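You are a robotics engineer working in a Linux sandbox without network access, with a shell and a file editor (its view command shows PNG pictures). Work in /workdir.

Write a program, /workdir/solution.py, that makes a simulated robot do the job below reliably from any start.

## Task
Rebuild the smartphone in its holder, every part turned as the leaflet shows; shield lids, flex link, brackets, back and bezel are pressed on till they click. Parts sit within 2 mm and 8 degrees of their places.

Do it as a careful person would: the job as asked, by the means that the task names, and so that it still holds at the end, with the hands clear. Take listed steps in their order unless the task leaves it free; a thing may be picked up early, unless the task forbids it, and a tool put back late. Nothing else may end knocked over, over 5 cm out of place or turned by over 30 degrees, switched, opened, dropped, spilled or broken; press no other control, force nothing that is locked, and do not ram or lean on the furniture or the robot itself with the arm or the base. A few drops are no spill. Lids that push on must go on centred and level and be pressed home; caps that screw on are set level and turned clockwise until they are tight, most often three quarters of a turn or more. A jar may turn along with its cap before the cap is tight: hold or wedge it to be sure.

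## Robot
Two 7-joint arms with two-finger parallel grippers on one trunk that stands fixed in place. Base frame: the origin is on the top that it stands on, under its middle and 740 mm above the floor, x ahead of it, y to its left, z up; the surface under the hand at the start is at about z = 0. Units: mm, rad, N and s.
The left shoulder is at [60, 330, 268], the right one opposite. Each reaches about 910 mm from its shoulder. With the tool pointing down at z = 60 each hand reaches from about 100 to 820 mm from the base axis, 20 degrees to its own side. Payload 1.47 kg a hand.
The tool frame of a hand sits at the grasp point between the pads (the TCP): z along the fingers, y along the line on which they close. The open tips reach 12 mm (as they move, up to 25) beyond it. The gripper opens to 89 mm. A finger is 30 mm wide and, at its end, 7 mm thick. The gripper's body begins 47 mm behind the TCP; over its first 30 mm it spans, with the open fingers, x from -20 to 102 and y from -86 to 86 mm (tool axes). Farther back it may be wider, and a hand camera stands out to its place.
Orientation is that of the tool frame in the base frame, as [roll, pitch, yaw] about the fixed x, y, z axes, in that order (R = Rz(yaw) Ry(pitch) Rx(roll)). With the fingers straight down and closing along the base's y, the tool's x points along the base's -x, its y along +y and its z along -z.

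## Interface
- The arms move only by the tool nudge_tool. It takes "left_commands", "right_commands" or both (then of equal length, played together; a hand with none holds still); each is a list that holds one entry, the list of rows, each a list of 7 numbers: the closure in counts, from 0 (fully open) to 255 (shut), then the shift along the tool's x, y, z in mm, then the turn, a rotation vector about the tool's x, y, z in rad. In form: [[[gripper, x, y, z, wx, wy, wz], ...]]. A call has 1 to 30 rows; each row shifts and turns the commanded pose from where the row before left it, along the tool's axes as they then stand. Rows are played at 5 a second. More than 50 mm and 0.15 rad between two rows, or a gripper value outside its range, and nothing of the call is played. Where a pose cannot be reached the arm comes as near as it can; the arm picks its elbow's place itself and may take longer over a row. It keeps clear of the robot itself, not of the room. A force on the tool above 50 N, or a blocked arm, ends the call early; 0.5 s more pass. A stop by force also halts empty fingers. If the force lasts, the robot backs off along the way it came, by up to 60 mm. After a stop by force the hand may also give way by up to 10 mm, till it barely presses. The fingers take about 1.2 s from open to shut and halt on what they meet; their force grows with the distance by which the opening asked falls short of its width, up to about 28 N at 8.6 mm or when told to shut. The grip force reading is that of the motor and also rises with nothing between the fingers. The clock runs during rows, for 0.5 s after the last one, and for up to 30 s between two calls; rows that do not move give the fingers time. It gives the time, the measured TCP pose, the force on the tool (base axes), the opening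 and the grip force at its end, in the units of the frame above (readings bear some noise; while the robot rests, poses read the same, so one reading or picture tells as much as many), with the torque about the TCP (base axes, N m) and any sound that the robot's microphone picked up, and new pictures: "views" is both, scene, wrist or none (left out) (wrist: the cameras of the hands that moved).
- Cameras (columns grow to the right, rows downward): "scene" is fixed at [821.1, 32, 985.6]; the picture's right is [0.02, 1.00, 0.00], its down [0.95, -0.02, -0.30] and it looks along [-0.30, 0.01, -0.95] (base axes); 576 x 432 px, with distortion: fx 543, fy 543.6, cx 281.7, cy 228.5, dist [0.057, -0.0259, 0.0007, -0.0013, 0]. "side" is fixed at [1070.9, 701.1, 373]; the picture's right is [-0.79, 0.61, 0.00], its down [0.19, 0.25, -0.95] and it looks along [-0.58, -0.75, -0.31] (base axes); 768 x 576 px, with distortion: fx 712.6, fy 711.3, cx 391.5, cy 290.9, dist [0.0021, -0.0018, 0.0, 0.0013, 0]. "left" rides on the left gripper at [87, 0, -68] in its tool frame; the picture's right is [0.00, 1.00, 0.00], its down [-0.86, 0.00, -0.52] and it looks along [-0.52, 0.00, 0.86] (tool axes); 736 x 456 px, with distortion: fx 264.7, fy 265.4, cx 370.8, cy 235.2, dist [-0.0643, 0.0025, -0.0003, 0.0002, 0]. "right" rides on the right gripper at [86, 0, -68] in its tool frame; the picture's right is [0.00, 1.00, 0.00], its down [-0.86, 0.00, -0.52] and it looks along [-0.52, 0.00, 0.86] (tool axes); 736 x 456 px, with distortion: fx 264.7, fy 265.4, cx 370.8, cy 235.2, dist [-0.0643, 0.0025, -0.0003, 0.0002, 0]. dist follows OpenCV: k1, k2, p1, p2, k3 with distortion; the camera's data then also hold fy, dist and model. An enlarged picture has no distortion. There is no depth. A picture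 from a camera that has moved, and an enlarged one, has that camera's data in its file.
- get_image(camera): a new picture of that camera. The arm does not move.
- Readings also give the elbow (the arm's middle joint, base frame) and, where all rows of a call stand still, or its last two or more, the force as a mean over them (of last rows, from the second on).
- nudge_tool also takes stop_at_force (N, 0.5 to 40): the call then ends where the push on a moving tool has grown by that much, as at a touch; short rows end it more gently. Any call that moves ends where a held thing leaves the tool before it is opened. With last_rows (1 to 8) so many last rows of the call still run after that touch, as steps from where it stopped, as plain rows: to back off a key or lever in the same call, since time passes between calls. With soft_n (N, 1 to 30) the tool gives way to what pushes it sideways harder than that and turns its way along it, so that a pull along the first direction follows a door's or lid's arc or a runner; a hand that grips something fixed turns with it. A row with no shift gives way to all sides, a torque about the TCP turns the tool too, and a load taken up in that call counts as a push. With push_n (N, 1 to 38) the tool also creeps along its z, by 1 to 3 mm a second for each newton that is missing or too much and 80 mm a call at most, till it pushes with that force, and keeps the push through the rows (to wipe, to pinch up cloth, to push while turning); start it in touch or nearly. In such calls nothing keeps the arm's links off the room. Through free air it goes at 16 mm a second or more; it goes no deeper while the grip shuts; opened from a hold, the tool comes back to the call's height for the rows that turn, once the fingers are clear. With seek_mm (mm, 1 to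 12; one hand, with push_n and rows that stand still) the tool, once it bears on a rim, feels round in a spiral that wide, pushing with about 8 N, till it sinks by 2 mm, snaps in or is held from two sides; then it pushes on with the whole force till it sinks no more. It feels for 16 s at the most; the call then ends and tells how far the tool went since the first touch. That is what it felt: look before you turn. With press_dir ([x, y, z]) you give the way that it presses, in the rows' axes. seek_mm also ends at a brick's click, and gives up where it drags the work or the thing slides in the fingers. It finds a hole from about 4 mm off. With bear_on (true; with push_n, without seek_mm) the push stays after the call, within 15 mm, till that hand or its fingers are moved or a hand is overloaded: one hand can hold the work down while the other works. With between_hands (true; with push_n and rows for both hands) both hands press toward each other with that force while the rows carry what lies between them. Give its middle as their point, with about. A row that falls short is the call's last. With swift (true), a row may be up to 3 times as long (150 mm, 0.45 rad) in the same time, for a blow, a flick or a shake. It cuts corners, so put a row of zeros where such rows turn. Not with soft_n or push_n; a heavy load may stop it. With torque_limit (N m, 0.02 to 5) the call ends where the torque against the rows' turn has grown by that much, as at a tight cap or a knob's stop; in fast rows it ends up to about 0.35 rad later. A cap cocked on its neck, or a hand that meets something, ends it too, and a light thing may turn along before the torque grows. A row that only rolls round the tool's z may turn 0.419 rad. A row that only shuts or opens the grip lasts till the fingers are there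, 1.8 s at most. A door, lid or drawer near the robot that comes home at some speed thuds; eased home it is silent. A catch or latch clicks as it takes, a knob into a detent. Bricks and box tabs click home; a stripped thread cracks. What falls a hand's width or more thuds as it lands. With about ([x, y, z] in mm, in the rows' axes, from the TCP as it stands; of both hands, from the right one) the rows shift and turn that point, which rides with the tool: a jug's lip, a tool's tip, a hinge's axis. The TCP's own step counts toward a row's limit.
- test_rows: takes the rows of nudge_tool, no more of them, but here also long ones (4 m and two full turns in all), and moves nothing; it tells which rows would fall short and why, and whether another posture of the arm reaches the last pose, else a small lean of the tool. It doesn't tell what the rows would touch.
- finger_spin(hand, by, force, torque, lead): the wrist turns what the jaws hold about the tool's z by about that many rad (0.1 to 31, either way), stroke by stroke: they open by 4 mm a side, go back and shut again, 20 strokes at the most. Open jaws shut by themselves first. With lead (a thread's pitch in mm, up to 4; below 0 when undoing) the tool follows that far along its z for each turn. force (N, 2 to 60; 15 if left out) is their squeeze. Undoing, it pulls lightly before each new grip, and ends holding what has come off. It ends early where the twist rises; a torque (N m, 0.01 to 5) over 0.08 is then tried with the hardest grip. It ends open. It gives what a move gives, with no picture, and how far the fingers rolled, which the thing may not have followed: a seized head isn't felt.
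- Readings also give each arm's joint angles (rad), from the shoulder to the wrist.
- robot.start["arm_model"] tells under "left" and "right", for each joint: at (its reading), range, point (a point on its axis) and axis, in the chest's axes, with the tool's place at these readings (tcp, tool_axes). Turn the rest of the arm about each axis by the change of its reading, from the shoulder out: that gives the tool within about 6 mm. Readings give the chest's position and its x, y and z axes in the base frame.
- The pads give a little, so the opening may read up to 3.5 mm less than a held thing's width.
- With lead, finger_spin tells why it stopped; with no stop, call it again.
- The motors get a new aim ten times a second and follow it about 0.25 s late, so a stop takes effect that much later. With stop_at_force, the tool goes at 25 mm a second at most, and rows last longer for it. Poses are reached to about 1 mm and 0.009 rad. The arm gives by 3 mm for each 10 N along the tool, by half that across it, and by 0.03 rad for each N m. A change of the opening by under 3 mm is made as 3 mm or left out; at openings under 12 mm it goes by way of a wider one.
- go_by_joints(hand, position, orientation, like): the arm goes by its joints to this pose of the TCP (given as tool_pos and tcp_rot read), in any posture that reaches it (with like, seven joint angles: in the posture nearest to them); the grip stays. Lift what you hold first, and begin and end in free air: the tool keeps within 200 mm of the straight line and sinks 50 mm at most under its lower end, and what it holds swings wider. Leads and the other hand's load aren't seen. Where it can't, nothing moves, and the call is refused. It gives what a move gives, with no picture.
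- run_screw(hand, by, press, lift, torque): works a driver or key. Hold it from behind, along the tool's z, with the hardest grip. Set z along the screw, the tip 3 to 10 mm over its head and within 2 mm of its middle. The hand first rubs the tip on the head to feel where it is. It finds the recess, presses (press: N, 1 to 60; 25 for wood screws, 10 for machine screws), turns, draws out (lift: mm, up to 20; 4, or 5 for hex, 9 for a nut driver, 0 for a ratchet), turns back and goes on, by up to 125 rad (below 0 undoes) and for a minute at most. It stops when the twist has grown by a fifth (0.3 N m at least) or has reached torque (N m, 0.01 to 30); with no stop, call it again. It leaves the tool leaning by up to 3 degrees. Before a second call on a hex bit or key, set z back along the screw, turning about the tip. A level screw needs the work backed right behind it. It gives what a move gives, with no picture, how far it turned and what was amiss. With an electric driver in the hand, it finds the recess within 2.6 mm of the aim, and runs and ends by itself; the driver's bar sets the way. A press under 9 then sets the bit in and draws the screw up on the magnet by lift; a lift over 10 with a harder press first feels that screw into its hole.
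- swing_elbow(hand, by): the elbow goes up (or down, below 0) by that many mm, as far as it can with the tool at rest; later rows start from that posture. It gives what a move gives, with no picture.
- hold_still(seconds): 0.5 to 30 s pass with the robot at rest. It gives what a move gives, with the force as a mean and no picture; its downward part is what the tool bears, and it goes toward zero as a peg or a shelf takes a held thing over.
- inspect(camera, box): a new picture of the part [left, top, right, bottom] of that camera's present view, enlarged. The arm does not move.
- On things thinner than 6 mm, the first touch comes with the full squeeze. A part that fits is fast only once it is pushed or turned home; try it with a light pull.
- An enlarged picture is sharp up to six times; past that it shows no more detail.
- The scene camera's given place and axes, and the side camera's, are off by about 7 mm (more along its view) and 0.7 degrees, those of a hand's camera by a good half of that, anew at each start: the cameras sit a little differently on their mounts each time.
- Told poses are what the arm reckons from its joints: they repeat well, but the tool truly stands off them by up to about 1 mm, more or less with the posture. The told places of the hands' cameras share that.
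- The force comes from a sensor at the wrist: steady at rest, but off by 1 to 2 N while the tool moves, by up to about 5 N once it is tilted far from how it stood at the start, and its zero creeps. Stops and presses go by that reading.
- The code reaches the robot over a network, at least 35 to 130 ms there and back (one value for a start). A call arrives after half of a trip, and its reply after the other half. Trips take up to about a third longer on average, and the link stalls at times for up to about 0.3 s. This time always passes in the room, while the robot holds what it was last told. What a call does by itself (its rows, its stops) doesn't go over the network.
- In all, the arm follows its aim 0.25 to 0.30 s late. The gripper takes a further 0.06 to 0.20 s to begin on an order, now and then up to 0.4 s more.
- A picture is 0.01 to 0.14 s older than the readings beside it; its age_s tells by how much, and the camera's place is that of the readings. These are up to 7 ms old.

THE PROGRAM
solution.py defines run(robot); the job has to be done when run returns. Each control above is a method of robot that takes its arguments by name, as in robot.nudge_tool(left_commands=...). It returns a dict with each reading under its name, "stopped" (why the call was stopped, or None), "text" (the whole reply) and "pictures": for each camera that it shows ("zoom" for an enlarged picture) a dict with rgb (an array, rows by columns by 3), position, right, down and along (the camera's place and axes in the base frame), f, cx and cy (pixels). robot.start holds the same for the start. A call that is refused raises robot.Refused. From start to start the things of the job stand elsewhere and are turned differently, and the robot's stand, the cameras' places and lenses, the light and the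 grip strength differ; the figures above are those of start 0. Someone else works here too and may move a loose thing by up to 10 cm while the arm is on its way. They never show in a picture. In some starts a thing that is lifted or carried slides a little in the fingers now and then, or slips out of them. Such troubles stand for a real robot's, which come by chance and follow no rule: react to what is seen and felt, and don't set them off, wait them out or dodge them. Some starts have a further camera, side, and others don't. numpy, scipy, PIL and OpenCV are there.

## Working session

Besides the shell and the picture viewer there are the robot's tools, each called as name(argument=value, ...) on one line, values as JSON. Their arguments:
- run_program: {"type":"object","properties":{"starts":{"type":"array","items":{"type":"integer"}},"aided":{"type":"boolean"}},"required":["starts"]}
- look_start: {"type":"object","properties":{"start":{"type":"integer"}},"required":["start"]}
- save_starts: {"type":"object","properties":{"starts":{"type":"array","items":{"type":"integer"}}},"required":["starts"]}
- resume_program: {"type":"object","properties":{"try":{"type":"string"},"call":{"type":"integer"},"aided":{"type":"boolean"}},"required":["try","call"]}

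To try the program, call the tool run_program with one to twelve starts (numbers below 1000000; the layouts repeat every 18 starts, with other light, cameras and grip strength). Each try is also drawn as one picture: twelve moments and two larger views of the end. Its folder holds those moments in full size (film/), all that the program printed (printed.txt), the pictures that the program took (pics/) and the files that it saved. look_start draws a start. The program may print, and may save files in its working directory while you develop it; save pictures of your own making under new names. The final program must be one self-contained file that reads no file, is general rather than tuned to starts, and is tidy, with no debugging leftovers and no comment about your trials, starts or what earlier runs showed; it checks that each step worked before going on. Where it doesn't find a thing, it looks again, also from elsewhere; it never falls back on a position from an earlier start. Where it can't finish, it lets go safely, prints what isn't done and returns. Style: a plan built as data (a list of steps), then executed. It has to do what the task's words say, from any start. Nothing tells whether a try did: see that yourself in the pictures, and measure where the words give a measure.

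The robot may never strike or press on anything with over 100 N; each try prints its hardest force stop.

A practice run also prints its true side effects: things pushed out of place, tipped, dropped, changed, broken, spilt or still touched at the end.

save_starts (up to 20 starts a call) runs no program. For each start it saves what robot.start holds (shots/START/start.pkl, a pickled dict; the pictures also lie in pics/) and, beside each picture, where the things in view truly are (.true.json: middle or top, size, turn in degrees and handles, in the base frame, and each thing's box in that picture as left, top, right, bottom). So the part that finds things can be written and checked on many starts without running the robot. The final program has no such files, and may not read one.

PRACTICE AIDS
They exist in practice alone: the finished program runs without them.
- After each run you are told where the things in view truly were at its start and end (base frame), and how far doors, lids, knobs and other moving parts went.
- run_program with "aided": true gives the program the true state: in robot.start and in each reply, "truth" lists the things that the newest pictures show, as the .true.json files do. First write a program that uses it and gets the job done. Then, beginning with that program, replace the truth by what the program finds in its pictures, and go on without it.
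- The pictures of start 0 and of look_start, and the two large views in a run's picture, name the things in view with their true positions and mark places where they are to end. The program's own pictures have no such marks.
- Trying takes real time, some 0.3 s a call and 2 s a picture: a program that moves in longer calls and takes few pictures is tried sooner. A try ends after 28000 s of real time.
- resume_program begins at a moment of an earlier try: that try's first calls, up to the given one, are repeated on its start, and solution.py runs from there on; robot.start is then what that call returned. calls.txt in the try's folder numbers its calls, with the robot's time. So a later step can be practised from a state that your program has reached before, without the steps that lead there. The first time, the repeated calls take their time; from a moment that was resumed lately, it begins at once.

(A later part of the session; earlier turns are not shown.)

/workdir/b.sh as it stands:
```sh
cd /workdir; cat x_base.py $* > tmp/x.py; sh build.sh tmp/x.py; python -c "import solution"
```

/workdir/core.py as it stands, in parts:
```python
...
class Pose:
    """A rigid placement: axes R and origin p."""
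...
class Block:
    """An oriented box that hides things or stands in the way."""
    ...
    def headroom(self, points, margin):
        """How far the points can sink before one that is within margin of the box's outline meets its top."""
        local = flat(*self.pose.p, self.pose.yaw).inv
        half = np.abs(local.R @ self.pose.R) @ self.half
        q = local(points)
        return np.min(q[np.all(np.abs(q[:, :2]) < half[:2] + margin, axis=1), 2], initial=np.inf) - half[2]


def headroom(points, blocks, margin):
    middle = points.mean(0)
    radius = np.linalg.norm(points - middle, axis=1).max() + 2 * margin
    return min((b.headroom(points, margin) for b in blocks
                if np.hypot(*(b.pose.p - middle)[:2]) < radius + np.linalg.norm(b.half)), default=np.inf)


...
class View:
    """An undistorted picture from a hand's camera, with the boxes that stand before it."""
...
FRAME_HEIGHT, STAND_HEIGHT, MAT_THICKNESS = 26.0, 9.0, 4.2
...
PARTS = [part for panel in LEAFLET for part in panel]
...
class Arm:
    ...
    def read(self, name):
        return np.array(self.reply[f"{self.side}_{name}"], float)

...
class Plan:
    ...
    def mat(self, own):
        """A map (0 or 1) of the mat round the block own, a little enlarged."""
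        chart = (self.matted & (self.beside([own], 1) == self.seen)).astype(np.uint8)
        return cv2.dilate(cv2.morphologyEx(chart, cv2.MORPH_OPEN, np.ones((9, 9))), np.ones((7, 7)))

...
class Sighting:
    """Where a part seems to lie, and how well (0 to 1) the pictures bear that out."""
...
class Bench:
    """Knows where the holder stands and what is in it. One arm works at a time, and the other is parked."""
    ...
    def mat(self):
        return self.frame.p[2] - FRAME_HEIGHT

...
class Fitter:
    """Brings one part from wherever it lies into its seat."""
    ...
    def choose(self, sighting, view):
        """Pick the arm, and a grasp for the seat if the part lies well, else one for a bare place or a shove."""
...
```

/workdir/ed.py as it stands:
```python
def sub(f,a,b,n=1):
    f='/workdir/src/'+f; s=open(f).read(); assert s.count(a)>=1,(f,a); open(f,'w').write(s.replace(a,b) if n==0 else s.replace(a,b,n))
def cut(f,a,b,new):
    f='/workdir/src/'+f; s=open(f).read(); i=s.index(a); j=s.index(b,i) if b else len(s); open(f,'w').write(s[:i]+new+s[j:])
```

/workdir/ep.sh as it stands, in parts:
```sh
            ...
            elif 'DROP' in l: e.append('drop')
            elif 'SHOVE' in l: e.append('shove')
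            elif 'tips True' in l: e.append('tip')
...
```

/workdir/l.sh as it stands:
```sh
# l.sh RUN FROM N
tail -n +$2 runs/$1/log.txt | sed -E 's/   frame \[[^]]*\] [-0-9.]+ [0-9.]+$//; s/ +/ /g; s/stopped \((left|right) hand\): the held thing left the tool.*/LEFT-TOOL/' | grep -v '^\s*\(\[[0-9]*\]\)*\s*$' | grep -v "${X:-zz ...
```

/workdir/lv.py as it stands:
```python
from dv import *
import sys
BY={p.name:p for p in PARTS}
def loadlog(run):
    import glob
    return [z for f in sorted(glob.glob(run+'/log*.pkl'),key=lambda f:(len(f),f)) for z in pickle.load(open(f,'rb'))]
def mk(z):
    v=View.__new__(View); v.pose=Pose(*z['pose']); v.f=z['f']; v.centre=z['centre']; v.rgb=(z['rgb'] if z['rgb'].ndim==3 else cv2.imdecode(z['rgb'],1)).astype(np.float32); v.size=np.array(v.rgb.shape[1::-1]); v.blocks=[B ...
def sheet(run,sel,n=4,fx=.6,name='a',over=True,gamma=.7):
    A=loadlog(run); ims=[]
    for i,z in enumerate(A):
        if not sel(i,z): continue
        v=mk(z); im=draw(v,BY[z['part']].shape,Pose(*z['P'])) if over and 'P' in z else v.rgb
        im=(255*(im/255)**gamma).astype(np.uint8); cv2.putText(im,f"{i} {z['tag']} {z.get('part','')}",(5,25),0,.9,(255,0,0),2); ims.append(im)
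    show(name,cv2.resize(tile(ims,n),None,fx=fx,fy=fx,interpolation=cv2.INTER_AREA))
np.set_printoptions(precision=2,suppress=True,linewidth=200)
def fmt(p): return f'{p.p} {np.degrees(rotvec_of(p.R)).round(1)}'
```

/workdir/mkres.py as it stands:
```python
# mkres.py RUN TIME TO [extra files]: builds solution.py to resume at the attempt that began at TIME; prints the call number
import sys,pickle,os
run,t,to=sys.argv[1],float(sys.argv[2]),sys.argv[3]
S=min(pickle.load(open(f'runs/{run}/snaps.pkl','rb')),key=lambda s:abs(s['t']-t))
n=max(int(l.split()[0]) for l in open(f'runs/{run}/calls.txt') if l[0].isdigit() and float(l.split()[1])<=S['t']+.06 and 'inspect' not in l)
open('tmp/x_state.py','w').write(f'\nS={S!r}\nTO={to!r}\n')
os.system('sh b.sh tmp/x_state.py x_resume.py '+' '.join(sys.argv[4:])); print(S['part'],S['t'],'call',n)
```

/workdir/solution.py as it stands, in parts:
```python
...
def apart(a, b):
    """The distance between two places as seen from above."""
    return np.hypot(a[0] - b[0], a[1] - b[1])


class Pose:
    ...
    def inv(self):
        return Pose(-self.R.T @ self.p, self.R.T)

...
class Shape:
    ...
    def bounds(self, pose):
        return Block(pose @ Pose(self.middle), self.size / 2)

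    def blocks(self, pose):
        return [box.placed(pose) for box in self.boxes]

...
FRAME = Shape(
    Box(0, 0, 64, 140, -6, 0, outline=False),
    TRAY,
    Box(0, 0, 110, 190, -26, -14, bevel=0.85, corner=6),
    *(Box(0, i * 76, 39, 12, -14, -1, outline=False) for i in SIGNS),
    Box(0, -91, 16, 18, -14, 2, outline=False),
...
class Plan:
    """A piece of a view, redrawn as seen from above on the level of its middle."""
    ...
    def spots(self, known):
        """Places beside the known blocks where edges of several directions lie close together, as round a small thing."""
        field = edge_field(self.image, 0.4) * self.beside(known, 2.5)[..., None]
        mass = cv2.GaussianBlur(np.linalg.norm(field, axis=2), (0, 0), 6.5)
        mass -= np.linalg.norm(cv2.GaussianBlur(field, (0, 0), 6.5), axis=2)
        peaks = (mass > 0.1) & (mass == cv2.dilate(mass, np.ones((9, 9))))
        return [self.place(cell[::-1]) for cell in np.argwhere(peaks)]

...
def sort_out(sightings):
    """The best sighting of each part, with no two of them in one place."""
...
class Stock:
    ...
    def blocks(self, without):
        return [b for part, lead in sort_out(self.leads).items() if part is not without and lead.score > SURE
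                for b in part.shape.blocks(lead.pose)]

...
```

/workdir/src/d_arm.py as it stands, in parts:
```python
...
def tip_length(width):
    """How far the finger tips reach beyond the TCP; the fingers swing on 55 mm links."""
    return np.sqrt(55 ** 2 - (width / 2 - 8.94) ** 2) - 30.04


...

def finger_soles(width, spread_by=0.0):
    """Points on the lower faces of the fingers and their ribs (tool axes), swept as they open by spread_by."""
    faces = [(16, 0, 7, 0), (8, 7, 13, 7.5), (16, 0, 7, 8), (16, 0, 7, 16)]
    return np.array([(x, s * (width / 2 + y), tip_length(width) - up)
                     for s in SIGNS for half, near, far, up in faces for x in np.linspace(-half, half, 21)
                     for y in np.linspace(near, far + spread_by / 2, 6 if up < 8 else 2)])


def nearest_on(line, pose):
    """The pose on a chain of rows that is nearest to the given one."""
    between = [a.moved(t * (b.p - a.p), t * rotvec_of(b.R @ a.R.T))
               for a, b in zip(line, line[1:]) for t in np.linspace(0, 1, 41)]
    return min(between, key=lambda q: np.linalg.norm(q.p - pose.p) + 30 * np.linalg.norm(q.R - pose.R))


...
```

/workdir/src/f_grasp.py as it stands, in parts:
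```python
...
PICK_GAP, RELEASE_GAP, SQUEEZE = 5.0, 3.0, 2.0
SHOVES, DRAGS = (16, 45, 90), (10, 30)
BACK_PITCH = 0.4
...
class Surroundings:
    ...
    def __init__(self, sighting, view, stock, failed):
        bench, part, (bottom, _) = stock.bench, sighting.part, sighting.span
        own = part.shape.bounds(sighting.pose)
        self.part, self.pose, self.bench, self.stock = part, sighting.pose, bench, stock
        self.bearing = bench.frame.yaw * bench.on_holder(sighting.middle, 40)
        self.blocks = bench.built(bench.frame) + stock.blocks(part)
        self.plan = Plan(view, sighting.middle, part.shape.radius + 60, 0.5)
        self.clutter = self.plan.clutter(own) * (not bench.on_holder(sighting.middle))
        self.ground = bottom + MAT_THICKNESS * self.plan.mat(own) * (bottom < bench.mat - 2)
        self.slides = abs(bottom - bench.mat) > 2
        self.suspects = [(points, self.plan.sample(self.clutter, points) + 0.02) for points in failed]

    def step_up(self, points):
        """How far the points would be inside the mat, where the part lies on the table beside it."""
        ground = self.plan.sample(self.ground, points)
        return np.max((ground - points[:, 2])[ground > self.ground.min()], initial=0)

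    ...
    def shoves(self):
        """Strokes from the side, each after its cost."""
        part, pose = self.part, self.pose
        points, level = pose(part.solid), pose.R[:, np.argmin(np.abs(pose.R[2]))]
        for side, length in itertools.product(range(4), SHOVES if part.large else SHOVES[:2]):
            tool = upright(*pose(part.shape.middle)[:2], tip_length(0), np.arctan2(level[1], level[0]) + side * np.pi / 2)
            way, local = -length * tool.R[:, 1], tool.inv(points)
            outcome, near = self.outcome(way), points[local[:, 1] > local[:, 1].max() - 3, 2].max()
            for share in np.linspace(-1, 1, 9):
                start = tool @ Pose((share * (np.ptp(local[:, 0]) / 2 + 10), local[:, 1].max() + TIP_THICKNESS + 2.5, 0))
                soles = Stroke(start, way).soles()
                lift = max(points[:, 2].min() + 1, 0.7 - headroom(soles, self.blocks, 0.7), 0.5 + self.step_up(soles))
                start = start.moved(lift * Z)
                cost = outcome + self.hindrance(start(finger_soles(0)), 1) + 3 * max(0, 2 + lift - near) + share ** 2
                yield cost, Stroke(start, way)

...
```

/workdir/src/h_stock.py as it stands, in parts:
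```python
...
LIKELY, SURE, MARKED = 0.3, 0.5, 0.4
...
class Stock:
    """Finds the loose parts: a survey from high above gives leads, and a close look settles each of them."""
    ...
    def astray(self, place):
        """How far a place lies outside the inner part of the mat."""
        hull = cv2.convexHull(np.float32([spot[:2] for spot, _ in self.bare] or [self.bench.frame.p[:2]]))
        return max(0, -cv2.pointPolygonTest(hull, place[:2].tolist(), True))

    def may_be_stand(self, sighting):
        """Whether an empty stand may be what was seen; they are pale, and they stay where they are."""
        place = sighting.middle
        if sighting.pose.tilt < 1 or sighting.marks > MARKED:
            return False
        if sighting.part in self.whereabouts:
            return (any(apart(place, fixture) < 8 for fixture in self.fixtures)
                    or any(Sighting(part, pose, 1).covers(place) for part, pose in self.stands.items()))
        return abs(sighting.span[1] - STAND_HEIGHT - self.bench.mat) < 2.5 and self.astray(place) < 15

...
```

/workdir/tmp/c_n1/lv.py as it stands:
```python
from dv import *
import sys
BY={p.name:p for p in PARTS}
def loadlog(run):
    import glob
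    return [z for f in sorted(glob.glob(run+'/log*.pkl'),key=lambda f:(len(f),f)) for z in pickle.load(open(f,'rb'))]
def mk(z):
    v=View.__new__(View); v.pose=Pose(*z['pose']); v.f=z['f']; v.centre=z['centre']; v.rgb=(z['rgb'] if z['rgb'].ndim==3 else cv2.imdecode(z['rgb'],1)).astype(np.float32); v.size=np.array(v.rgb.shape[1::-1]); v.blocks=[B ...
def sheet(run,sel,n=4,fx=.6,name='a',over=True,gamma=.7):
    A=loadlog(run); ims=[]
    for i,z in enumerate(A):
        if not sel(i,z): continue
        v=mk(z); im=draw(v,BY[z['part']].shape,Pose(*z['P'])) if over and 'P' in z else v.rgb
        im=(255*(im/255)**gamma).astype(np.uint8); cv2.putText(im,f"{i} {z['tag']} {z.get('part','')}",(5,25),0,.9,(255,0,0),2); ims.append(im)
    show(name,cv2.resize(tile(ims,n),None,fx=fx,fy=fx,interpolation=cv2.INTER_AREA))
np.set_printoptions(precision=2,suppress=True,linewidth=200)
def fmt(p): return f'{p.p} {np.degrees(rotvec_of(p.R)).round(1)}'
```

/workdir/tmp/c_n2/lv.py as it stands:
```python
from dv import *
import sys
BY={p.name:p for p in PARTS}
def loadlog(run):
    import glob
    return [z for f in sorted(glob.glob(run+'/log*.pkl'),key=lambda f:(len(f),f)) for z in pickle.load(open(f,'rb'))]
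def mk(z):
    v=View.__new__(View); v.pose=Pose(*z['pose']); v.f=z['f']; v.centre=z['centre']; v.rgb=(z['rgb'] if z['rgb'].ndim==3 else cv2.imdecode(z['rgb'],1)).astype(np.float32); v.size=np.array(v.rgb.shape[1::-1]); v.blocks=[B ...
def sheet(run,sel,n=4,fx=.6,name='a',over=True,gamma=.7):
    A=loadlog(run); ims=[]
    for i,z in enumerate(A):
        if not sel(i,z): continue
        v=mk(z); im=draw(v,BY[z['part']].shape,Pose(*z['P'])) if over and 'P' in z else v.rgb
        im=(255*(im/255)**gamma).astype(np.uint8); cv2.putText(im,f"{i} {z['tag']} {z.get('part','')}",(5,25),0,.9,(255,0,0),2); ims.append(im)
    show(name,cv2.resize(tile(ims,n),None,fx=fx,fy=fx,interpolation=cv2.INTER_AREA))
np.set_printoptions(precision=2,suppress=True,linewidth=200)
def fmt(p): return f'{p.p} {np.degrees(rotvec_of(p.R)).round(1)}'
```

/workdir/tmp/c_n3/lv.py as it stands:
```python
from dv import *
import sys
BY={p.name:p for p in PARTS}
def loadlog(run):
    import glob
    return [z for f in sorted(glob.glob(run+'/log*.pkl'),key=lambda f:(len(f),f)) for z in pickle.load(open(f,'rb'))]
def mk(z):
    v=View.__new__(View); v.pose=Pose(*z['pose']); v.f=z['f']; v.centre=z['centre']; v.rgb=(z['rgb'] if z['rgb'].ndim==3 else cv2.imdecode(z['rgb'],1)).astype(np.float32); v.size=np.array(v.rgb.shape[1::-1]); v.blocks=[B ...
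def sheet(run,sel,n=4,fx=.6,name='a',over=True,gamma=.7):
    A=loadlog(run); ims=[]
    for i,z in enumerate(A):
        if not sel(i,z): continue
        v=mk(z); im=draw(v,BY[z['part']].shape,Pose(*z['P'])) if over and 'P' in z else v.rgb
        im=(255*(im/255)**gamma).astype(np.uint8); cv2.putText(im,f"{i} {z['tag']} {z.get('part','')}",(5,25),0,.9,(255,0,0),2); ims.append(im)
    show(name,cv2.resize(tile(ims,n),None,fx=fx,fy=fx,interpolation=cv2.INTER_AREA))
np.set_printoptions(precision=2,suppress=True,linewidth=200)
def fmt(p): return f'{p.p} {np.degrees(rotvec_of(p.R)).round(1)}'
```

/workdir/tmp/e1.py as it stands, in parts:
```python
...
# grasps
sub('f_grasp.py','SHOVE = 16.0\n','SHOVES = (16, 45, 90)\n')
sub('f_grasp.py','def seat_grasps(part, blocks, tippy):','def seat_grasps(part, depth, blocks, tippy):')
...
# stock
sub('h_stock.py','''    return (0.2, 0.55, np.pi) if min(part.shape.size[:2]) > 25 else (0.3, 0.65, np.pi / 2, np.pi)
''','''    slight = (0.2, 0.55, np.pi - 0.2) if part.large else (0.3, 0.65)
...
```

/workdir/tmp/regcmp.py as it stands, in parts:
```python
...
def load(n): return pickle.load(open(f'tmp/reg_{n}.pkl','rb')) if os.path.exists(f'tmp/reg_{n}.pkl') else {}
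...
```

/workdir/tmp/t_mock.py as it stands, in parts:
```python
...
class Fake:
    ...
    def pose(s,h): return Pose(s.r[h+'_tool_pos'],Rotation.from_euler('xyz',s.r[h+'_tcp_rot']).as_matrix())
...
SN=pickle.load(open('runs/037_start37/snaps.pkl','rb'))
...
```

```bash
cd /workdir && cat > tmp/e.py <<'E'
from ed import *
sub('f_grasp.py','self.ground = bottom + MAT_THICKNESS * self.plan.mat(own)','self.ground = bottom + (MAT_THICKNESS + 1.5) * self.plan.mat(own)')
sub('f_grasp.py','"""How far the points would be inside the mat, where the part lies on the table beside it."""','"""How far the points would have to rise to clear the mat, where the part lies on the table beside it."""')
sub('f_grasp.py','0.7 - headroom(soles, self.blocks, 0.7), 0.5 + self.step_up(soles))','0.7 - headroom(soles, self.blocks, 0.7), self.step_up(soles) - 1)')
sub('h_stock.py','if sighting.pose.tilt < 1 or sighting.marks > MARKED:','if sighting.pose.tilt < 1 or sighting.marks > MARKED or self.astray(place) > 15:')
sub('h_stock.py','self.bench.mat) < 2.5 and self.astray(place) < 15','self.bench.mat) < 2.5')
E
PYTHONPATH=$PYTHONPATH:. python tmp/e.py && sed -i "s/elif 'SHOVE' in l: e.append('shove')/elif 'SHOVE' in l: e.append('shove')\n            elif 'DRAG' in l: e.append('drag')/" ep.sh && sh b.sh x_none.py && cat > tmp/t_ch.py <<'E'
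import pickle,time,numpy as np, sys, solution as S
exec(open('tmp/t_mock.py').read().split("SN=pickle")[0].split('\n',1)[1])
from lv import loadlog, BY
def mkv(z):
    v=View.__new__(View); v.pose=Pose(*z['pose']); v.f=z['f']; v.centre=z['centre']; v.rgb=cv2.imdecode(z['rgb'],1).astype(np.float32); v.size=np.array(v.rgb.shape[1::-1]); v.blocks=[Block(Pose(p,R),h) for p,R,h in z.get('blocks',[])]; v.tool=Pose(*z['tool']); return v
by={p.name:p for p in PARTS}
run=sys.argv[1]; SN=pickle.load(open(f'runs/{run}/snaps.pkl','rb')); A=loadlog('runs/'+run)
def setup(N):
    r=Fake(); b=Bench(r); s=Stock(b)
    for a,(cam,zoom,tip,fr) in zip(b.arms,N['arms']):
        a.camera,a.zoom,a.tip_error=Pose(*cam),zoom,tip; b.frames[a]=Pose(*fr); a.leaflet=Block(Pose(*N['leaf'][0]),np.array(N['leaf'][1]))
    b.seated=[by[n] for n in N['seated']]
    s.leads=[Sighting(by[n],Pose(*p),sc) for n,p,sc in N['leads']]; s.bare=[(np.array(p),x) for p,x in N['bare']]
    return r,b,s
for i in map(int,sys.argv[2:]):
    z=A[i]; part=by[z['part']]; r,b,s=setup([N for N in SN if N['part']==part.name][-1]); f=Fitter(b,s,part); t=time.process_time()
    si=Sighting(part,Pose(*z['P']),.8); print('---',i,z['tag'],si.middle,round(np.degrees(si.pose.tilt)))
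    try:
        c=f.choose(si,mkv(z))
        if isinstance(c,Grasp): print('    G',fmt(si.pose@c.tool),'cpu',round(time.process_time()-t,1))
    except Setback as e: print(e)
E
PYTHONPATH=$PYTHONPATH:. python tmp/t_ch.py 044_start61 8 13 98 116 139 144 | cut -c1-200;  PYTHONPATH=$PYTHONPATH:. python tmp/t_ch.py 041_start62 180 | cut -c1-200
```

```text
--- 8 clutter [328.65  92.53   4.29] 177
 choose left costs [14.12, 18.48] 0.62 w 12.0 tool [ -8.95   0.93 -21.73] [   3.9    3.5 -179.9] seat False lift 0.0 0.0 tips True
[0]      TEXT 0.0 
    G [337.86  88.54  29.  ] [176.3 -36.3   0. ] cpu 52.3
--- 13 clutter [329.71  93.64   3.44] 177
 choose left costs [14.11, 18.45] 0.61 w 12.0 tool [ -0.89  -9.29 -21.56] [ -0.3   3.  -89.9] seat False lift 0.0 0.0 tips True
[1]    G [338.71  89.23  28.1 ] [-175.4   40.4   -0. ] cpu 52.7
--- 98 clutter [330.74  94.59   3.43] 176
 choose left costs [14.09, 18.22] 0.59 w 12.0 tool [ -0.7   -8.58 -22.  ] [  1.3   3.9 -89.9] seat False lift 0.0 0.0 tips True
[2]    G [339.76  90.16  28.27] [-175.4   40.5   -0. ] cpu 43.7
--- 116 clutter [329.28  54.2    4.36] 180
 choose left costs [10.18, 12.47] 4.75 w 12.0 tool [ -6.58   3.07 -21.37] [ -0.1   0.  -25.2] seat False lift 0.0 0.0 tips False
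[3]    G [322.03  54.2   29.1 ] [180.  -0.  -0.] cpu 35.5
--- 139 clutter [329.09  15.89   2.99] 177
 choose left costs [8.88, 11.57] 4.88 w 12.0 tool [  3.79   8.72 -20.03] [   0.2    4.2 -120.4] seat False lift 0.0 0.0 tips False
[4]    G [320.41  15.85  26.71] [-180.    0.    0.] cpu 35.3
--- 144 clutter [329.06  15.83   3.14] 175
 choose left costs [8.75, 11.85] 4.75 w 12.0 tool [  8.18  -3.19 -19.96] [ -5.9  -3.3 149.5] seat False lift 0.0 0.0 tips False
[5]    G [321.86  15.78  27.01] [-180.    0.    0.] cpu 36.6
--- 180 close [471.04 -48.56  18.45] 132
 choose left costs [29.07, 9.24] DRAG [467.05 -60.98  47.36] [ 122.8 -131.6   -0. ] [ -2.05 -29.93   0.  ]
[0]      TEXT 0.0 
```

```bash
cd /workdir && grep -n "HOPELESS" src/d_arm.py | head -3 && cat > tmp/e.py <<'E'
from ed import *
sub('f_grasp.py','SHOVES, DRAGS = (16, 45, 90), (10, 30)','SHOVES, DRAGS = (16, 45, 90), (10, 30, 70)')
E
PYTHONPATH=$PYTHONPATH:. python tmp/e.py && sh b.sh x_none.py && PYTHONPATH=$PYTHONPATH:. python -m cProfile -s cumtime tmp/t_ch.py 044_start61 8 | cut -c1-160 | head -40; sed -n 60,278p src/d_arm.py
```

```text
10:HOPELESS = 15.0     # a move that costs this much would run into something
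155:                ways += [(cost + detour, stops)] * bool(detour < HOPELESS + self.crowding(start))
--- 8 clutter [328.65  92.53   4.29] 177
 choose left costs [14.12, 17.92] 0.62 w 12.0 tool [ -8.95   0.93 -21.73] [   3.9    3.5 -179.9] seat False lift 0.0 0.0 tips True
[0]      TEXT 0.0 
    G [337.86  88.54  29.  ] [176.3 -36.3   0. ] cpu 80.1
         97877965 function calls (97720110 primitive calls) in 81.492 seconds

   Ordered by: cumulative time

   ncalls  tottime  percall  cumtime  percall filename:lineno(function)
    549/1    0.008    0.000   81.510   81.510 {built-in method builtins.exec}
        1    0.002    0.002   81.510   81.510 t_ch.py:1(<module>)
        1    0.000    0.000   80.069   80.069 solution.py:2010(choose)
        2    0.005    0.002   79.974   39.987 solution.py:1517(easiest)
34174/33994    0.011    0.000   78.508    0.002 {built-in method builtins.sorted}
     1513    0.001    0.000   76.809    0.051 solution.py:2017(<genexpr>)
     1513    0.002    0.000   76.798    0.051 solution.py:1404(strokes)
    26460   13.545    0.001   63.548    0.002 solution.py:741(finger_soles)
     1441    0.016    0.000   62.093    0.043 solution.py:1393(drags)
124918/19662    0.118    0.000   56.688    0.003 {built-in method builtins.min}
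       32    0.002    0.000   55.748    1.742 solution.py:1365(outcome)
    17568    0.024    0.000   55.705    0.003 solution.py:1375(<genexpr>)
    18084    0.044    0.000   55.129    0.003 solution.py:1360(rate)
    18084    0.019    0.000   44.518    0.002 solution.py:1240(soles)
  4659468   22.418    0.000   31.325    0.000 function_base.py:26(linspace)
     1512    0.050    0.000   19.227    0.013 solution.py:1325(soles)
 17817297   15.837    0.000   15.837    0.000 solution.py:706(tip_length)
       73    0.002    0.000   14.702    0.201 solution.py:1377(shoves)
    19596    0.290    0.000   12.029    0.001 solution.py:1353(hindrance)
    19700    0.160    0.000    8.675    0.000 solution.py:106(headroom)
    28632    3.338    0.000    7.683    0.000 solution.py:109(<genexpr>)
  1402146    2.269    0.000    4.392    0.000 _linalg.py:2623(norm)
   789992    2.790    0.000    2.790    0.000 {built-in method numpy.array}
    18117    0.738    0.000    2.217    0.000 solution.py:1289(rough_grasps)
  4667187    1.812    0.000    1.812    0.000 {built-in method numpy.arange}
      549    0.001    0.000    1.668    0.003 solution.py:2015(<genexpr>)
      125    0.001    0.000    1.492    0.012 solution.py:816(strain)
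   341376    1.471    0.000    1.471    0.000 {method 'reduce' of 'numpy.ufunc' objects}
    39296    0.835    0.000    1.434    0.000 solution.py:1092(sample)
    655/4    0.002    0.000    1.417    0.354 <frozen importlib._bootstrap>:1349(_find_and_load)
    653/4    0.002    0.000    1.417    0.354 <frozen importlib._bootstrap>:1304(_find_and_load_unlocked)
    return min(between, key=lambda q: np.linalg.norm(q.p - pose.p) + 30 * np.linalg.norm(q.R - pose.R))


class Arm:
    """One arm: keeps the commanded pose, plans its moves, and takes pictures with the hand's camera."""

    def __init__(self, robot, side):
        self.robot, self.side, self.reply = robot, side, robot.start
        self.chain = Chain(robot.start, side)
        self.shoulder, self.sign = self.chain.shoulder, self.chain.sign
        self.aim, self.closure, self.heard = self.pose, 0, False
        self.lens = robot.start["pictures"][side]
        axes = Rotation.from_matrix(np.column_stack([self.lens[k] for k in ("right", "down", "along")]))
        self.camera = self.pose.inv @ Pose(self.lens["position"], axes.as_matrix())
        self.zoom, self.tip_error = 1.0, 0.0
        self.leaflet = None

    def read(self, name):
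        return np.array(self.reply[f"{self.side}_{name}"], float)

    @property
    def pose(self):
        return Pose(self.read("tool_pos"), Rotation.from_euler("xyz", self.read("tcp_rot")).as_matrix())

    @property
    def width(self):
        return float(self.read("width"))

    @property
    def opening(self):
        """The opening that the fingers were last told."""
        return FULL_WIDTH * (1 - self.closure / 255)

    @property
    def holding(self):
        return self.read("grip_force") > 6 and self.width > 2

    @property
    def tip_height(self):
        return tip_level(self.pose, self.width) - self.tip_error

    def outward(self, place):
        """The yaw at which the last joint is in the middle of its range, with the camera on the far side."""
        return np.arctan2(*(place - self.shoulder)[1::-1]) + np.pi

    def stretch(self, tool):
        """By how many mm a tool pose lies beyond the arm's reach."""
        return np.linalg.norm(tool((0, 0, -WRIST_LENGTH)) - self.shoulder) - REACH

    def crowding(self, joints):
        """A cost for coming near the leaflet."""
        lack = max(0, SAFE_ROOM - self.chain.room(joints, self.leaflet)) / 10 if self.leaflet else 0.0
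        return lack ** 2 + lack ** 3

    def postures(self, tool):
        """The joint angles that reach a tool pose on the arm's own side of the table, each after its cost."""
        stretch = self.stretch(tool)
        for swivel in SWIVELS if stretch < 0 and tool.p[1] * self.sign > -220 else ():
            joints = self.chain.solve(tool, swivel)
            if joints is not None and self.chain.under_wrist(joints) > SAFE_HEIGHT:
                yield (self.crowding(joints) + 0.3 * abs(swivel) + max(0, abs(joints[6]) - 2.1) ** 2
                       + max(0, stretch + 60) / 100), joints

    def strain(self, tool):
        """The cost of the best posture for a tool pose; it is infinite out of reach."""
        best = np.inf
        for cost, joints in self.postures(tool):
            best = min(best, cost)
            if not self.crowding(joints):
                break
        return best

    def route(self, start, end):
        """The cost and the stops of a way between two postures that neither sags nor brushes the leaflet."""
        floor = min(SAFE_HEIGHT, *(lowest(self.chain.tool(q)) for q in (start, end))) - 4
        back, middle = np.array([0, -0.12, 0, 0, 0, 0.12, 0]), (start + end) / 2
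        shoulder_first = np.r_[end[0], start[1:]]
        found = []
        for vias in ([], [middle + back], [middle + 2 * back], [middle + 3.5 * back],
                     [start + 3 * back, end + 3 * back], [shoulder_first + back]):
            stops = [start, *vias, end]
            line = [a + t * (b - a) for a, b in zip(stops, stops[1:]) for t in np.arange(1, 11) / 10]
            sag = max(0, floor - min(min(lowest(self.chain.tool(q)), self.chain.under_wrist(q)) for q in line))
            found.append((max(map(self.crowding, line)) + sag + 0.2 * len(vias), stops[1:]))
            if found[-1][0] <= self.crowding(end) + 0.4:
                break
        return min(found, key=lambda item: item[0])

    def jump(self, goal, low):
        """Go by the joints to the goal, in a posture that also suits the pose low that is to follow."""
        start, ways = self.read("joint angles"), []
        for cost, joints in sorted(self.postures(low), key=lambda item: item[0]):
            end = self.chain.solve(goal, joints[2])
            if end is not None and (len(ways) < 2 or cost < min(way[0] for way in ways)):
                detour, stops = self.route(start, end)
                ways += [(cost + detour, stops)] * bool(detour < HOPELESS + self.crowding(start))
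        for _, stops in sorted(ways, key=lambda way: way[0]):
            if _ > 1.5: log('   jump cost', round(_, 1), stops, goal.p)  # DEV
            try:
                for joints in stops:
                    tool = goal if joints is stops[-1] else self.chain.tool(joints)
                    self.note(self.robot.go_by_joints(
                        hand=self.side, position=tool.p.tolist(), like=joints.tolist(),
                        orientation=Rotation.from_matrix(tool.R).as_euler("xyz").tolist()))
                    self.aim = self.pose if self.reply["stopped"] else tool
                    if self.reply["stopped"]:
                        return False
                if np.abs(self.read("joint angles") - joints).max() > 0.25: log('   posture off', self.read("joint angles"), joints)  # DEV
                return True
            except self.robot.Refused:
                log('   refused', sys.exc_info()[1], start, stops)  # DEV
                continue
        raise Setback(f"the {self.side} arm has no way there")

    def travel(self, goal, low=None):
        """Go up to a height that clears everything, across, and down to the goal."""
        start, end = raised(self.aim), raised(goal)
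        if np.linalg.norm(end.p - start.p) < 45 and np.linalg.norm(end.R - start.R) < 0.3:
            arrived = self.go(start, end, goal, still=2)
        else:
            arrived = ((start.p[2] - self.aim.p[2] < 1 or self.go(start, still=0))
                       and self.jump(end, low or goal) and self.go(goal, still=2))
        if not arrived:
            raise Setback(f"the {self.side} arm was stopped: {self.reply['stopped']}")

    def note(self, reply):
        self.reply = reply
        self.heard |= "snap" in reply["text"]
        odd(reply)  # DEV

    def play(self, poses=(), still=1, openings=(), **options):
        """Go through the poses, one row each, and rest; tells whether all rows were played.

        openings gives the fingers' opening for the first rows.
        """
        poses = [*poses] or [self.aim]
        poses += poses[-1:] * still
        for i in range(0, len(poses), 30):
            rows, line = [], [self.aim, *poses[i:i + 30]]
            for number, pose in enumerate(poses[i:i + 30], i):
                if number < len(openings):
                    self.set_opening(openings[number])
                step, self.aim = self.aim.inv @ pose, pose
                rows.append([self.closure, *step.p.tolist(), *rotvec_of(step.R).tolist()])
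            self.note(self.robot.nudge_tool(**{f"{self.side}_commands": [rows]}, **options))
            if self.reply["stopped"]:
                self.aim = self.pose if "now the measured" in self.reply["text"] else nearest_on(line, self.pose)
                return False
        return True

    def go(self, *goals, stride=30.0, still=1, **options):
        """Go in straight lines through the goals."""
        poses = []
        for start, goal in zip((self.aim, *goals), goals):
            shift, rotvec = goal.p - start.p, rotvec_of(goal.R @ start.R.T)
            count = np.ceil(max(np.linalg.norm(shift) / stride, np.linalg.norm(rotvec) / 0.14) - 1e-6)
            poses += [start.moved(t * shift, t * rotvec) for t in np.arange(1, count + 1) / max(count, 1)]
        return self.play(poses, still, **options)

    def rise(self, by):
        return self.go(self.aim.moved(by * Z), still=2)

    def feel(self, by, stride=2.0):
        """Go down till something is met, and stay in touch with it; tells whether anything was.

        The force reading wavers while the arm moves, so a touch only counts if it lasts at rest.
        """
        end, free = self.aim.moved(-by * Z), self.read("force")[2]
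        for _ in range(6):
            if self.aim.p[2] < end.p[2] + 0.5 or self.go(end, stride=stride, still=0, stop_at_force=2.5):
                return False
            self.rise(-1)
            if self.read("force")[2] - free > 1.2:
                break
            log('     false touch', round(self.aim.p[2] - end.p[2], 1), round(self.read("force")[2] - free, 1))  # DEV
        return True

    def set_opening(self, width):
        """Takes effect with the next rows."""
        self.closure = int(np.clip(round(255 * (1 - width / FULL_WIDTH)), 0, 255))

    def grip(self, width):
        """Move the fingers to an opening and let them come to rest."""
        self.set_opening(width)
        self.play(still=0)
        self.play(still=2)

    def viewpoint(self, target, yaw, distance, slant, pitch=0.0):
        """A tool pose within reach whose camera sees the target, slant rad ahead of straight down."""
        tool = upright(0, 0, 0, yaw, pitch)
        sight = turn(yaw * Z) @ (np.sin(slant), 0, -np.cos(slant))
        tool = raised(tool.moved(target - distance * sight - (tool @ self.camera).p))
        while self.stretch(tool) > -15:
            tool = tool.moved(5 * unit((self.shoulder - tool.p) * (1, 1, 0)))
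        return tool

    def face(self, target, yaws, distance, slant, pitch=0.0, blocks=()):
        """Go to a viewpoint at the first of the yaws that comes easily and has none of the blocks in the way."""
        def cost(rank, tool):
            hidden = any(b.crossed(np.array([target - 5 * Z]), (tool @ self.camera).p)[0] for b in blocks)
            return self.strain(tool) + 0.25 * rank + 2 * hidden

        tools = (self.viewpoint(target, yaw, distance, slant, pitch) for yaw in yaws)
        self.travel(min(enumerate(tools), key=lambda item: cost(*item))[1])

    def look(self, points, margin=10.0):
        """An enlarged picture of the room around the points."""
        q = (self.pose @ self.camera).inv(np.atleast_2d(points))
        pixels = (self.lens["cx"], self.lens["cy"]) + self.lens["f"] * q[:, :2] / np.maximum(q[:, 2:], 10)
        size = np.array(self.lens["rgb"].shape[1::-1])
        need = np.ptp(pixels, axis=0) + 2 * margin * self.lens["f"] / max(q[:, 2].min(), 10)
        half = size / 2 * np.clip(np.max(need / size), 1 / 6, 1)
        middle = np.clip((pixels.min(0) + pixels.max(0)) / 2, half, size - half)
        box = [int(round(v)) for v in (*(middle - half), *(middle + half))]
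        picture = self.robot.inspect(camera=self.side, box=box)["pictures"]["zoom"]
        return View(picture, self.pose, self.camera, self.zoom, finger_blocks(self.pose, self.width))

    def look_at(self, shape, pose, margin=12.0):
        return self.look(shape.bounds(pose).corners(), margin)
```

```bash
cd /workdir && sed -n 1,55p src/d_arm.py && cat > tmp/e.py <<'E'
from ed import *
cut('d_arm.py','def finger_soles','def nearest_on','''def finger_soles(width, spread_by=0.0):
    """Points on the lower faces of the fingers and their ribs (tool axes), swept as they open by spread_by."""
    x, side, y, share, up = SOLES.T
    return np.column_stack([x, side * (width / 2 + y + share * spread_by / 2), tip_length(width) - up])


''')
E
cp solution.py tmp/sol_prev.py; cat ed.py
```

```text
# ---------------------------------------------------------------- an arm and its hand

DOWN = np.diag([-1.0, 1.0, -1.0])
FULL_WIDTH, TIP_THICKNESS, PAD_CORNER, WRIST_LENGTH, REACH = 88.8, 5.7, 13.5, 247.0, 705.0
ANGLE_STEP = np.radians(0.5)
SWIVELS = (0, -0.3, -0.6, 0.3, -0.9, 0.6, -1.2)
SAFE_HEIGHT, SAFE_ROOM = 52.0, 18.0
HOPELESS = 15.0     # a move that costs this much would run into something


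def tip_length(width):
    """How far the finger tips reach beyond the TCP; the fingers swing on 55 mm links."""
    return np.sqrt(55 ** 2 - (width / 2 - 8.94) ** 2) - 30.04


def tip_level(tool, width):
    """The height of the finger tips; where the hand is pitched, that of their lower corners."""
    return tool((0, 0, tip_length(width)))[2] - PAD_CORNER * max(0, abs(tool.R[2, 0]) - 0.02)


def upright(x, y, z, yaw, pitch=0.0):
    """A tool pose with the fingers down; at yaw 0 the camera is on the robot's side, and pitch lowers it."""
    return Pose((x, y, z), turn(yaw * Z) @ DOWN @ turn(-pitch * Y))


def heading(tool):
    return np.arctan2(-tool.R[0, 1], tool.R[1, 1])


def lowest(tool):
    """The height of the hand's lowest point."""
    return min(tool([(-16, 0, 25), (16, 0, 25)])[:, 2].min(), np.min(tool(HAND[:, :3])[:, 2] - HAND[:, 3]))


def raised(tool):
    """The pose, lifted where needed to clear everything on the table."""
    return tool.moved(max(0, SAFE_HEIGHT - lowest(tool)) * Z)


def finger_blocks(tool, width):
    tip = tip_length(width)
    return [block(tool, (-x, s * (width / 2 + y0), tip - z0), (x, s * (width / 2 + y1), tip - z1))
            for s in SIGNS for x, y0, y1, z0, z1 in ((15, 0, 7, 0, 45), (8, 7, 13, 7.5, 45), (12, 0, 28, 40, 70))]


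def finger_soles(width, spread_by=0.0):
    """Points on the lower faces of the fingers and their ribs (tool axes), swept as they open by spread_by."""
    faces = [(16, 0, 7, 0), (8, 7, 13, 7.5), (16, 0, 7, 8), (16, 0, 7, 16)]
    return np.array([(x, s * (width / 2 + y), tip_length(width) - up)
                     for s in SIGNS for half, near, far, up in faces for x in np.linspace(-half, half, 21)
                     for y in np.linspace(near, far + spread_by / 2, 6 if up < 8 else 2)])


def sub(f,a,b,n=1):
    f='/workdir/src/'+f; s=open(f).read(); assert s.count(a)>=1,(f,a); open(f,'w').write(s.replace(a,b) if n==0 else s.replace(a,b,n))
def cut(f,a,b,new):
    f='/workdir/src/'+f; s=open(f).read(); i=s.index(a); j=s.index(b,i) if b else len(s); open(f,'w').write(s[:i]+new+s[j:])
```

```bash
cd /workdir && cat >> tmp/e.py <<'E'
sub('d_arm.py','''would run into something
''','''would run into something
SOLES = np.array([(x, side, near + share * (far - near), share, up)
                  for half, near, far, up in ((16, 0, 7, 0), (8, 7, 13, 7.5), (16, 0, 7, 8), (16, 0, 7, 16))
                  for side in SIGNS for x in np.linspace(-half, half, 21) for share in np.linspace(0, 1, 6 if up < 8 else 2)])
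''')
E
PYTHONPATH=$PYTHONPATH:. python tmp/e.py && sh b.sh x_none.py && PYTHONPATH=$PYTHONPATH:.:tmp python -c "
import solution as A, sol_prev as B, numpy as np
a,b=A.finger_soles(12,5),B.finger_soles(12,5); print(a.shape,b.shape,np.abs(np.array(sorted(map(tuple,a.round(6))))-np.array(sorted(map(tuple,b.round(6))))).max())"
PYTHONPATH=$PYTHONPATH:. python tmp/t_ch.py 044_start61 8 139 | cut -c1-160
cat > tmp/t_spots.py <<'E'
from lv import *
import json,glob
for n in range(54,66):
    run=f'runs/041_start{n}'; A=loadlog(run); SN=pickle.load(open(run+'/snaps.pkl','rb'))[0]
    things={}
    for f in glob.glob(f'shots/{n%18}/pics/*.true.json'):
        for t in json.load(open(f))['things']: things[t['name']]=t
    mods={k:np.array(t['centre']) for k,t in things.items() if any(w in k for w in('camera','earp','ringer','jack','vibr','antenna','finger','lid','charg'))}
    leads=[Sighting(BY[a],Pose(*p),sc) for a,p,sc in SN['leads']]
    frame=Pose(*SN['arms'][0][3]); leaf=Block(Pose(*SN['leaf'][0]),np.array(SN['leaf'][1])); mat=frame.p[2]-26
    known=FRAME.blocks(frame)+[p.shape.bounds(l.pose) for p,l in sort_out(leads).items() if p.large and l.score>.65]
    new=[];old=[]
    for z in [z for z in A if z['tag']=='over'][:6]:
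        y=z['y']; v=mk(z); middle,half=np.array([500,y,mat]),np.array([230,115])
        pl=Plan(v,middle+4*Z,half+25,1.0)
        def behind(p):
            a,_,o=leaf.pose.inv(p); return abs(a)<leaf.half[0]+30 and o<leaf.half[2]+2
        new+=[p for p in pl.spots(known) if np.all(np.abs(p-middle)[:2]<half) and not(np.all(np.abs(frame.inv(p)[:2])<FRAME.size[:2]/2) or behind(p))]
        old+=list(z['spots'])
    d=lambda S,c:min(apart(s,c) for s in S)
    print(n,'spots',len(old),len(new),'far',sum(p[0]>715 for p in old),sum(p[0]>715 for p in new),[(k[:10],round(d(old,c)),round(d(new,c))) for k,c in mods.items() if max(d(old,c),d(new,c))>7])
E
PYTHONPATH=$PYTHONPATH:. python tmp/t_spots.py
```

```text
(672, 3) (672, 3) 0.0
--- 8 clutter [328.65  92.53   4.29] 177
 choose left costs [14.12, 17.92] 0.62 w 12.0 tool [ -8.95   0.93 -21.73] [   3.9    3.5 -179.9] seat False lift 0.0 0.0 tips True
[0]      TEXT 0.0 
    G [337.86  88.54  29.  ] [176.3 -36.3   0. ] cpu 11.5
--- 139 clutter [329.09  15.89   2.99] 177
 choose left costs [8.88, 11.57] 4.88 w 12.0 tool [  3.79   8.72 -20.03] [   0.2    4.2 -120.4] seat False lift 0.0 0.0 tips False
[1]    G [320.41  15.85  26.71] [-180.    0.    0.] cpu 10.5
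54 spots 70 70 far 0 1 [('headphone ', 9, 9), ('antenna mo', 9, 9), ('blue charg', 8, 8), ('large shie', 9, 9)]
55 spots 75 69 far 0 0 [('antenna mo', 10, 11), ('large shie', 10, 10), ('small shie', 7, 7)]
56 spots 66 65 far 0 0 [('headphone ', 9, 9), ('vibration ', 8, 8), ('antenna mo', 10, 10), ('large shie', 10, 10)]
57 spots 82 76 far 14 12 [('headphone ', 9, 9), ('antenna mo', 9, 9), ('large shie', 10, 10)]
58 spots 68 66 far 0 0 [('headphone ', 8, 8), ('antenna mo', 9, 9), ('large shie', 7, 7), ('small shie', 7, 9)]
59 spots 71 68 far 0 0 [('headphone ', 10, 10), ('antenna mo', 76, 9), ('blue charg', 8, 8), ('large shie', 8, 8)]
60 spots 74 67 far 0 0 [('headphone ', 8, 8), ('antenna mo', 10, 10), ('large shie', 9, 10)]
61 spots 68 65 far 0 1 [('headphone ', 8, 8), ('antenna mo', 10, 10), ('blue charg', 7, 7), ('large shie', 11, 12), ('small shie', 7, 7)]
62 spots 76 70 far 0 0 [('antenna mo', 12, 12), ('large shie', 10, 10), ('small shie', 6, 7)]
63 spots 72 67 far 0 0 [('headphone ', 9, 9), ('antenna mo', 11, 10), ('large shie', 9, 9)]
64 spots 70 68 far 0 1 [('headphone ', 9, 9), ('antenna mo', 11, 11), ('blue charg', 7, 7), ('large shie', 9, 9)]
65 spots 64 60 far 0 0 [('headphone ', 8, 8), ('antenna mo', 11, 9), ('blue charg', 7, 7), ('small shie', 7, 7)]
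```

```bash
cd /workdir && python mkres.py 041_start62 1118.1 antenna
```

```text
antenna 1118.1 call 735
```

resume_program(try="041_start62", call=735, aided=true)

```text
start 62: the program ran to its end; ended at 1397 s after 154 calls; force stops 0; side effects: none; picture: runs/045_start62/film.png
truly, at the start (base frame, mm): clamped phone frame middle [561.0, -38.0, 18.0], turned -94.0 degrees; main camera middle [363.0, 25.0, 7.0], turned 139.0 degrees; wide camera middle [403.0, -128.0, 7.0], turned -18.0 degrees; front camera middle [477.0, -310.0, 7.0], turned 20.0 degrees; earpiece middle [346.0, -167.0, 7.0], turned 1.0 degrees; ringer module middle [631.0, 381.0, 7.0], turned 128.0 degrees; headphone jack middle [672.0, 146.0, 6.0], turned -132.0 degrees; vibration unit middle [362.0, 289.0, 7.0], turned -124.0 degrees; antenna module middle [363.0, -11.0, 7.0], turned 6.0 degrees; fingerprint sensor middle [579.0, -228.0, 7.0], turned -107.0 degrees; green main board middle [530.0, -170.0, 15.0], turned 90.0 degrees; blue charging board middle [546.0, 140.0, 16.0], turned 90.0 degrees; smartphone battery middle [565.0, -270.0, 16.0], turned 90.0 degrees; large shield lid middle [610.0, -130.0, 15.0], turned 90.0 degrees; small shield lid middle [610.0, -190.0, 15.0], turned 90.0 degrees; main flex link middle [480.0, 210.0, 14.0], turned 90.0 degrees
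truly, at the end (base frame, mm): clamped phone frame middle [561.0, -37.0, 18.0], turned -94.0 degrees; main camera middle [621.0, -21.0, 31.0], turned 176.0 degrees; wide camera middle [620.0, -37.0, 31.0], turned -4.0 degrees; front camera middle [619.0, -49.0, 31.0], turned 85.0 degrees; earpiece middle [619.0, -62.0, 31.0], turned -95.0 degrees; ringer module middle [506.0, -13.0, 31.0], turned 86.0 degrees; headphone jack middle [503.0, -52.0, 31.0], turned 86.0 degrees; vibration unit middle [525.0, -58.0, 31.0], turned 86.0 degrees; antenna module middle [545.0, -59.0, 31.0], turned -94.0 degrees; fingerprint sensor middle [579.0, -227.0, 7.0], turned -107.0 degrees; green main board middle [530.0, -169.0, 15.0], turned 90.0 degrees; blue charging board middle [504.0, -33.0, 31.0], turned -93.0 degrees; smartphone battery middle [565.0, -269.0, 16.0], turned 90.0 degrees; large shield lid middle [610.0, -129.0, 15.0], turned 90.0 degrees; small shield lid middle [610.0, -189.0, 15.0], turned 90.0 degrees; main flex link middle [480.0, 211.0, 14.0], turned 90.0 degrees
The phone is rebuilt.
real | 393 | cpu | 97 | 2 | setbacks | antenna:the fingers lost it | antenna:the fingers lost it
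```

```bash
cd /workdir && W=200 X='steer\|TEXT\|resight' sh l.sh 045_start62 1 70
```

```text
== antenna 1118.1
[0]survey -37.08028388358678 6 [('large shi', ([ 611., -130.]), (0.99))]
[4] truth [472.0, -48.0, 19.0] tilt 180 yaw -7.0
[5] close antenna [ 398.07 -128.09 6.89] []
[6] close antenna [ 398.07 -128.09 6.89] [('antenna', ([ 397.49, -132.49, 21. ]), 110, (0.17), (0.0))]
[7]comb [561.14 -37.08 4.1 ] [(([470., -49., 19.]), 110, (0.83), (0.0)), (([479., -46., 34.]), 57, (0.75), 0.0), (([479., -43., 35.]), 64, (0.72), (0.0)), (([612., -63., 19.]), 137, (0.71), (0.0)), ((
[8][9] close antenna [470.12 -49.28 18.6 ] [('antenna', ([469.51, -48.13, 19.03]), 0, (0.24), 0.0)]
[10] close antenna [470.12 -49.28 18.6 ] [('antenna', ([471.74, -48.52, 18.44]), 180, (0.82), (0.0))]
 choose right costs [23.59, 4.82] DRAG [466.85 -61.22 45.17] [131.6 122.8 0. ] [ -2.06 -29.93 0. ]
[11] shoved [ -2.15 -29.48 0.9 ] -0.03 [-0.3 0.7 2.6] None
== antenna 1228.7
[12] truth [469.0, -79.0, 19.0] tilt 180 yaw -7.0
[13] close antenna [469.68 -78.45 18.44] []
[14] close antenna [469.68 -78.45 18.44] [('antenna', ([468.79, -78.75, 18.46]), 175, (0.81), 0.0)]
 choose right costs [0.64] 0.52 w 20.0 tool [-13.43 -0.13 -20.56] [ -7.4 -0.5 -179.8] seat False lift 0.0 0.0 tips True
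[15][16] refit [-0.08 -0.07 0. ] 0.61
 depth error -0.7
 shut 18.0 0.1 [-0.2 -0.3 3.6]
SETBACK the fingers lost it
== antenna 1257.5
[17] truth [469.0, -77.0, 19.0] tilt 180 yaw -6.0
[18][19] close antenna [468.79 -78.75 18.46] [('antenna', ([468.71, -77.28, 18.56]), 180, (0.78), (0.05))]
 choose right costs [0.63] 0.5 w 20.0 tool [-11.47 -0.01 -20.97] [ -0.1 0. 180. ] seat False lift 0.0 0.0 tips True
[20][21] refit [ 0.39 -0.11 0. ] 0.82
 touch True -0.06 [-0.6 0. 2.9]
 depth error -0.11
 shut 20.0 18.0 [-0.4 0. 0.2]
 aside 4.84 [ 537.06 -382.43 27.17] [105.2 -64. 75.9] [-45.22 86.94 0. ]
 down True [ 0.04 -0.47 3.03] [-0.6 -0.1 3.4] [ 0.34 0.59 -0.01 2.26 -1.61 1.22 2.83]
 swept None
== antenna 1309.3
[22] truth [522.0, -358.0, 7.0] tilt 0 yaw -61.0
comb [ 523.36 -355.75 4.1 ] [(([ 522., -358., 8.]), 0, (0.98), 0.0), (([ 522., -358., 7.]), 0, (0.98), 0.0), (([ 522., -358., 7.]), 0, (0.98), 0.0), (([ 522., -358., 8.]), 11, (0.98), 0.0), (([ 522., 
[23][24] close antenna [ 522.08 -358.36 7.52] [('antenna', ([ 521.65, -358.12, 5.85]), 0, (0.91), 0.0)]
 choose right costs [0.0, -3.0] 1.26 w 8 tool [ 0. 4.5 25.74] [127.3 127.3 0. ] seat True lift 1.2 -inf tips False
[25][26] refit [-0.12 -0.68 0. ] 1.0
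 touch True 0.99 [-0.9 -0.2 3.2]
 depth error 0.14
[27] refit [0.72 0.64 0. ] 0.93
 shut 8.0 4.4 [-0.3 -0.4 2.9]
SETBACK the fingers lost it
== antenna 1343.7
[28] truth [522.0, -359.0, 7.0] tilt 0 yaw -61.0
[29][30] close antenna [ 521.65 -358.12 5.85] [('antenna', ([ 522.18, -358.62, 6.51]), 0, (0.99), (0.05))]
 choose right costs [2.3, 1.0] 1.76 w 8 tool [ 0. 4.5 25.24] [127.3 127.3 0. ] seat True lift 1.7 -inf tips False
[31][32] refit [ 0.35 -0.33 -0. ] 1.0
 touch True 0.03 [-1.2 -0.5 3. ]
 depth error 0.24
[33] refit [-0.24 0.33 0. ] 0.92
 shut 8.0 21.4 [-0.1 0.6 3.7]
 held [-0.38 -0.01 -0. ] [0.01 0.09 0.22] 1.0 8.0
[34] held [ 0.04 -0. 0. ] [-0. -0.18 -0.02] 1.0 8.0
 force 1.8
 down [0.11 0.03 2.38] 0.11 eased [ 0.19 -0.11 2.49]
 seen [0.14 0.06 2.51] 0.14
[38] seat antenna [-0.26 0.09 0.02] [-0.2 2.3 -0.2] 0.3 0.95
```

```bash
cd /workdir; grep -h "  shut " runs/04[0-5]_*/log.txt | awk '{w=$2;f=$3; if ($1!="shut"){w=$3;f=$4}; print int(f/2)*2}' | sort -n | uniq -c; grep -H "  shut " runs/04[0-5]_*/log.txt | awk '$4<12 && $4>1' | cut -c1-90 | head -40
```

```text
     27 0
      7 4
      1 6
     55 14
    323 16
    177 18
     32 20
      1 22
      1 26
runs/040_start12/log.txt:  shut 9.9 1.3 [-2.3  1.1  5.6]
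runs/040_start15/log.txt:  shut 31.3 1.1 [ 0.  -1.1  6.7]
runs/041_start57/log.txt:  shut 57.6 1.3 [-1.8  0.9  5.6]
runs/041_start62/log.txt:  shut 10.0 4.6 [ 0.1  2.  -0.2]
runs/041_start63/log.txt:  shut 12.0 5.3 [0.4 0.  0.1]
runs/041_start63/log.txt:  shut 12.0 6.0 [0.1 0.1 0.2]
runs/041_start63/log.txt:  shut 12.0 5.8 [ 0.5 -0.3  0.1]
runs/041_start63/log.txt:  shut 12.0 5.0 [-0.4 -0.5  0.4]
runs/044_start61/log.txt:  shut 3.9 4.5 [1.  0.2 6.5]
runs/044_start61/log.txt:  shut 3.9 4.5 [ 0.4 -0.5  6.3]
runs/045_start62/log.txt:  shut 8.0 4.4 [-0.3 -0.4  2.9]
```

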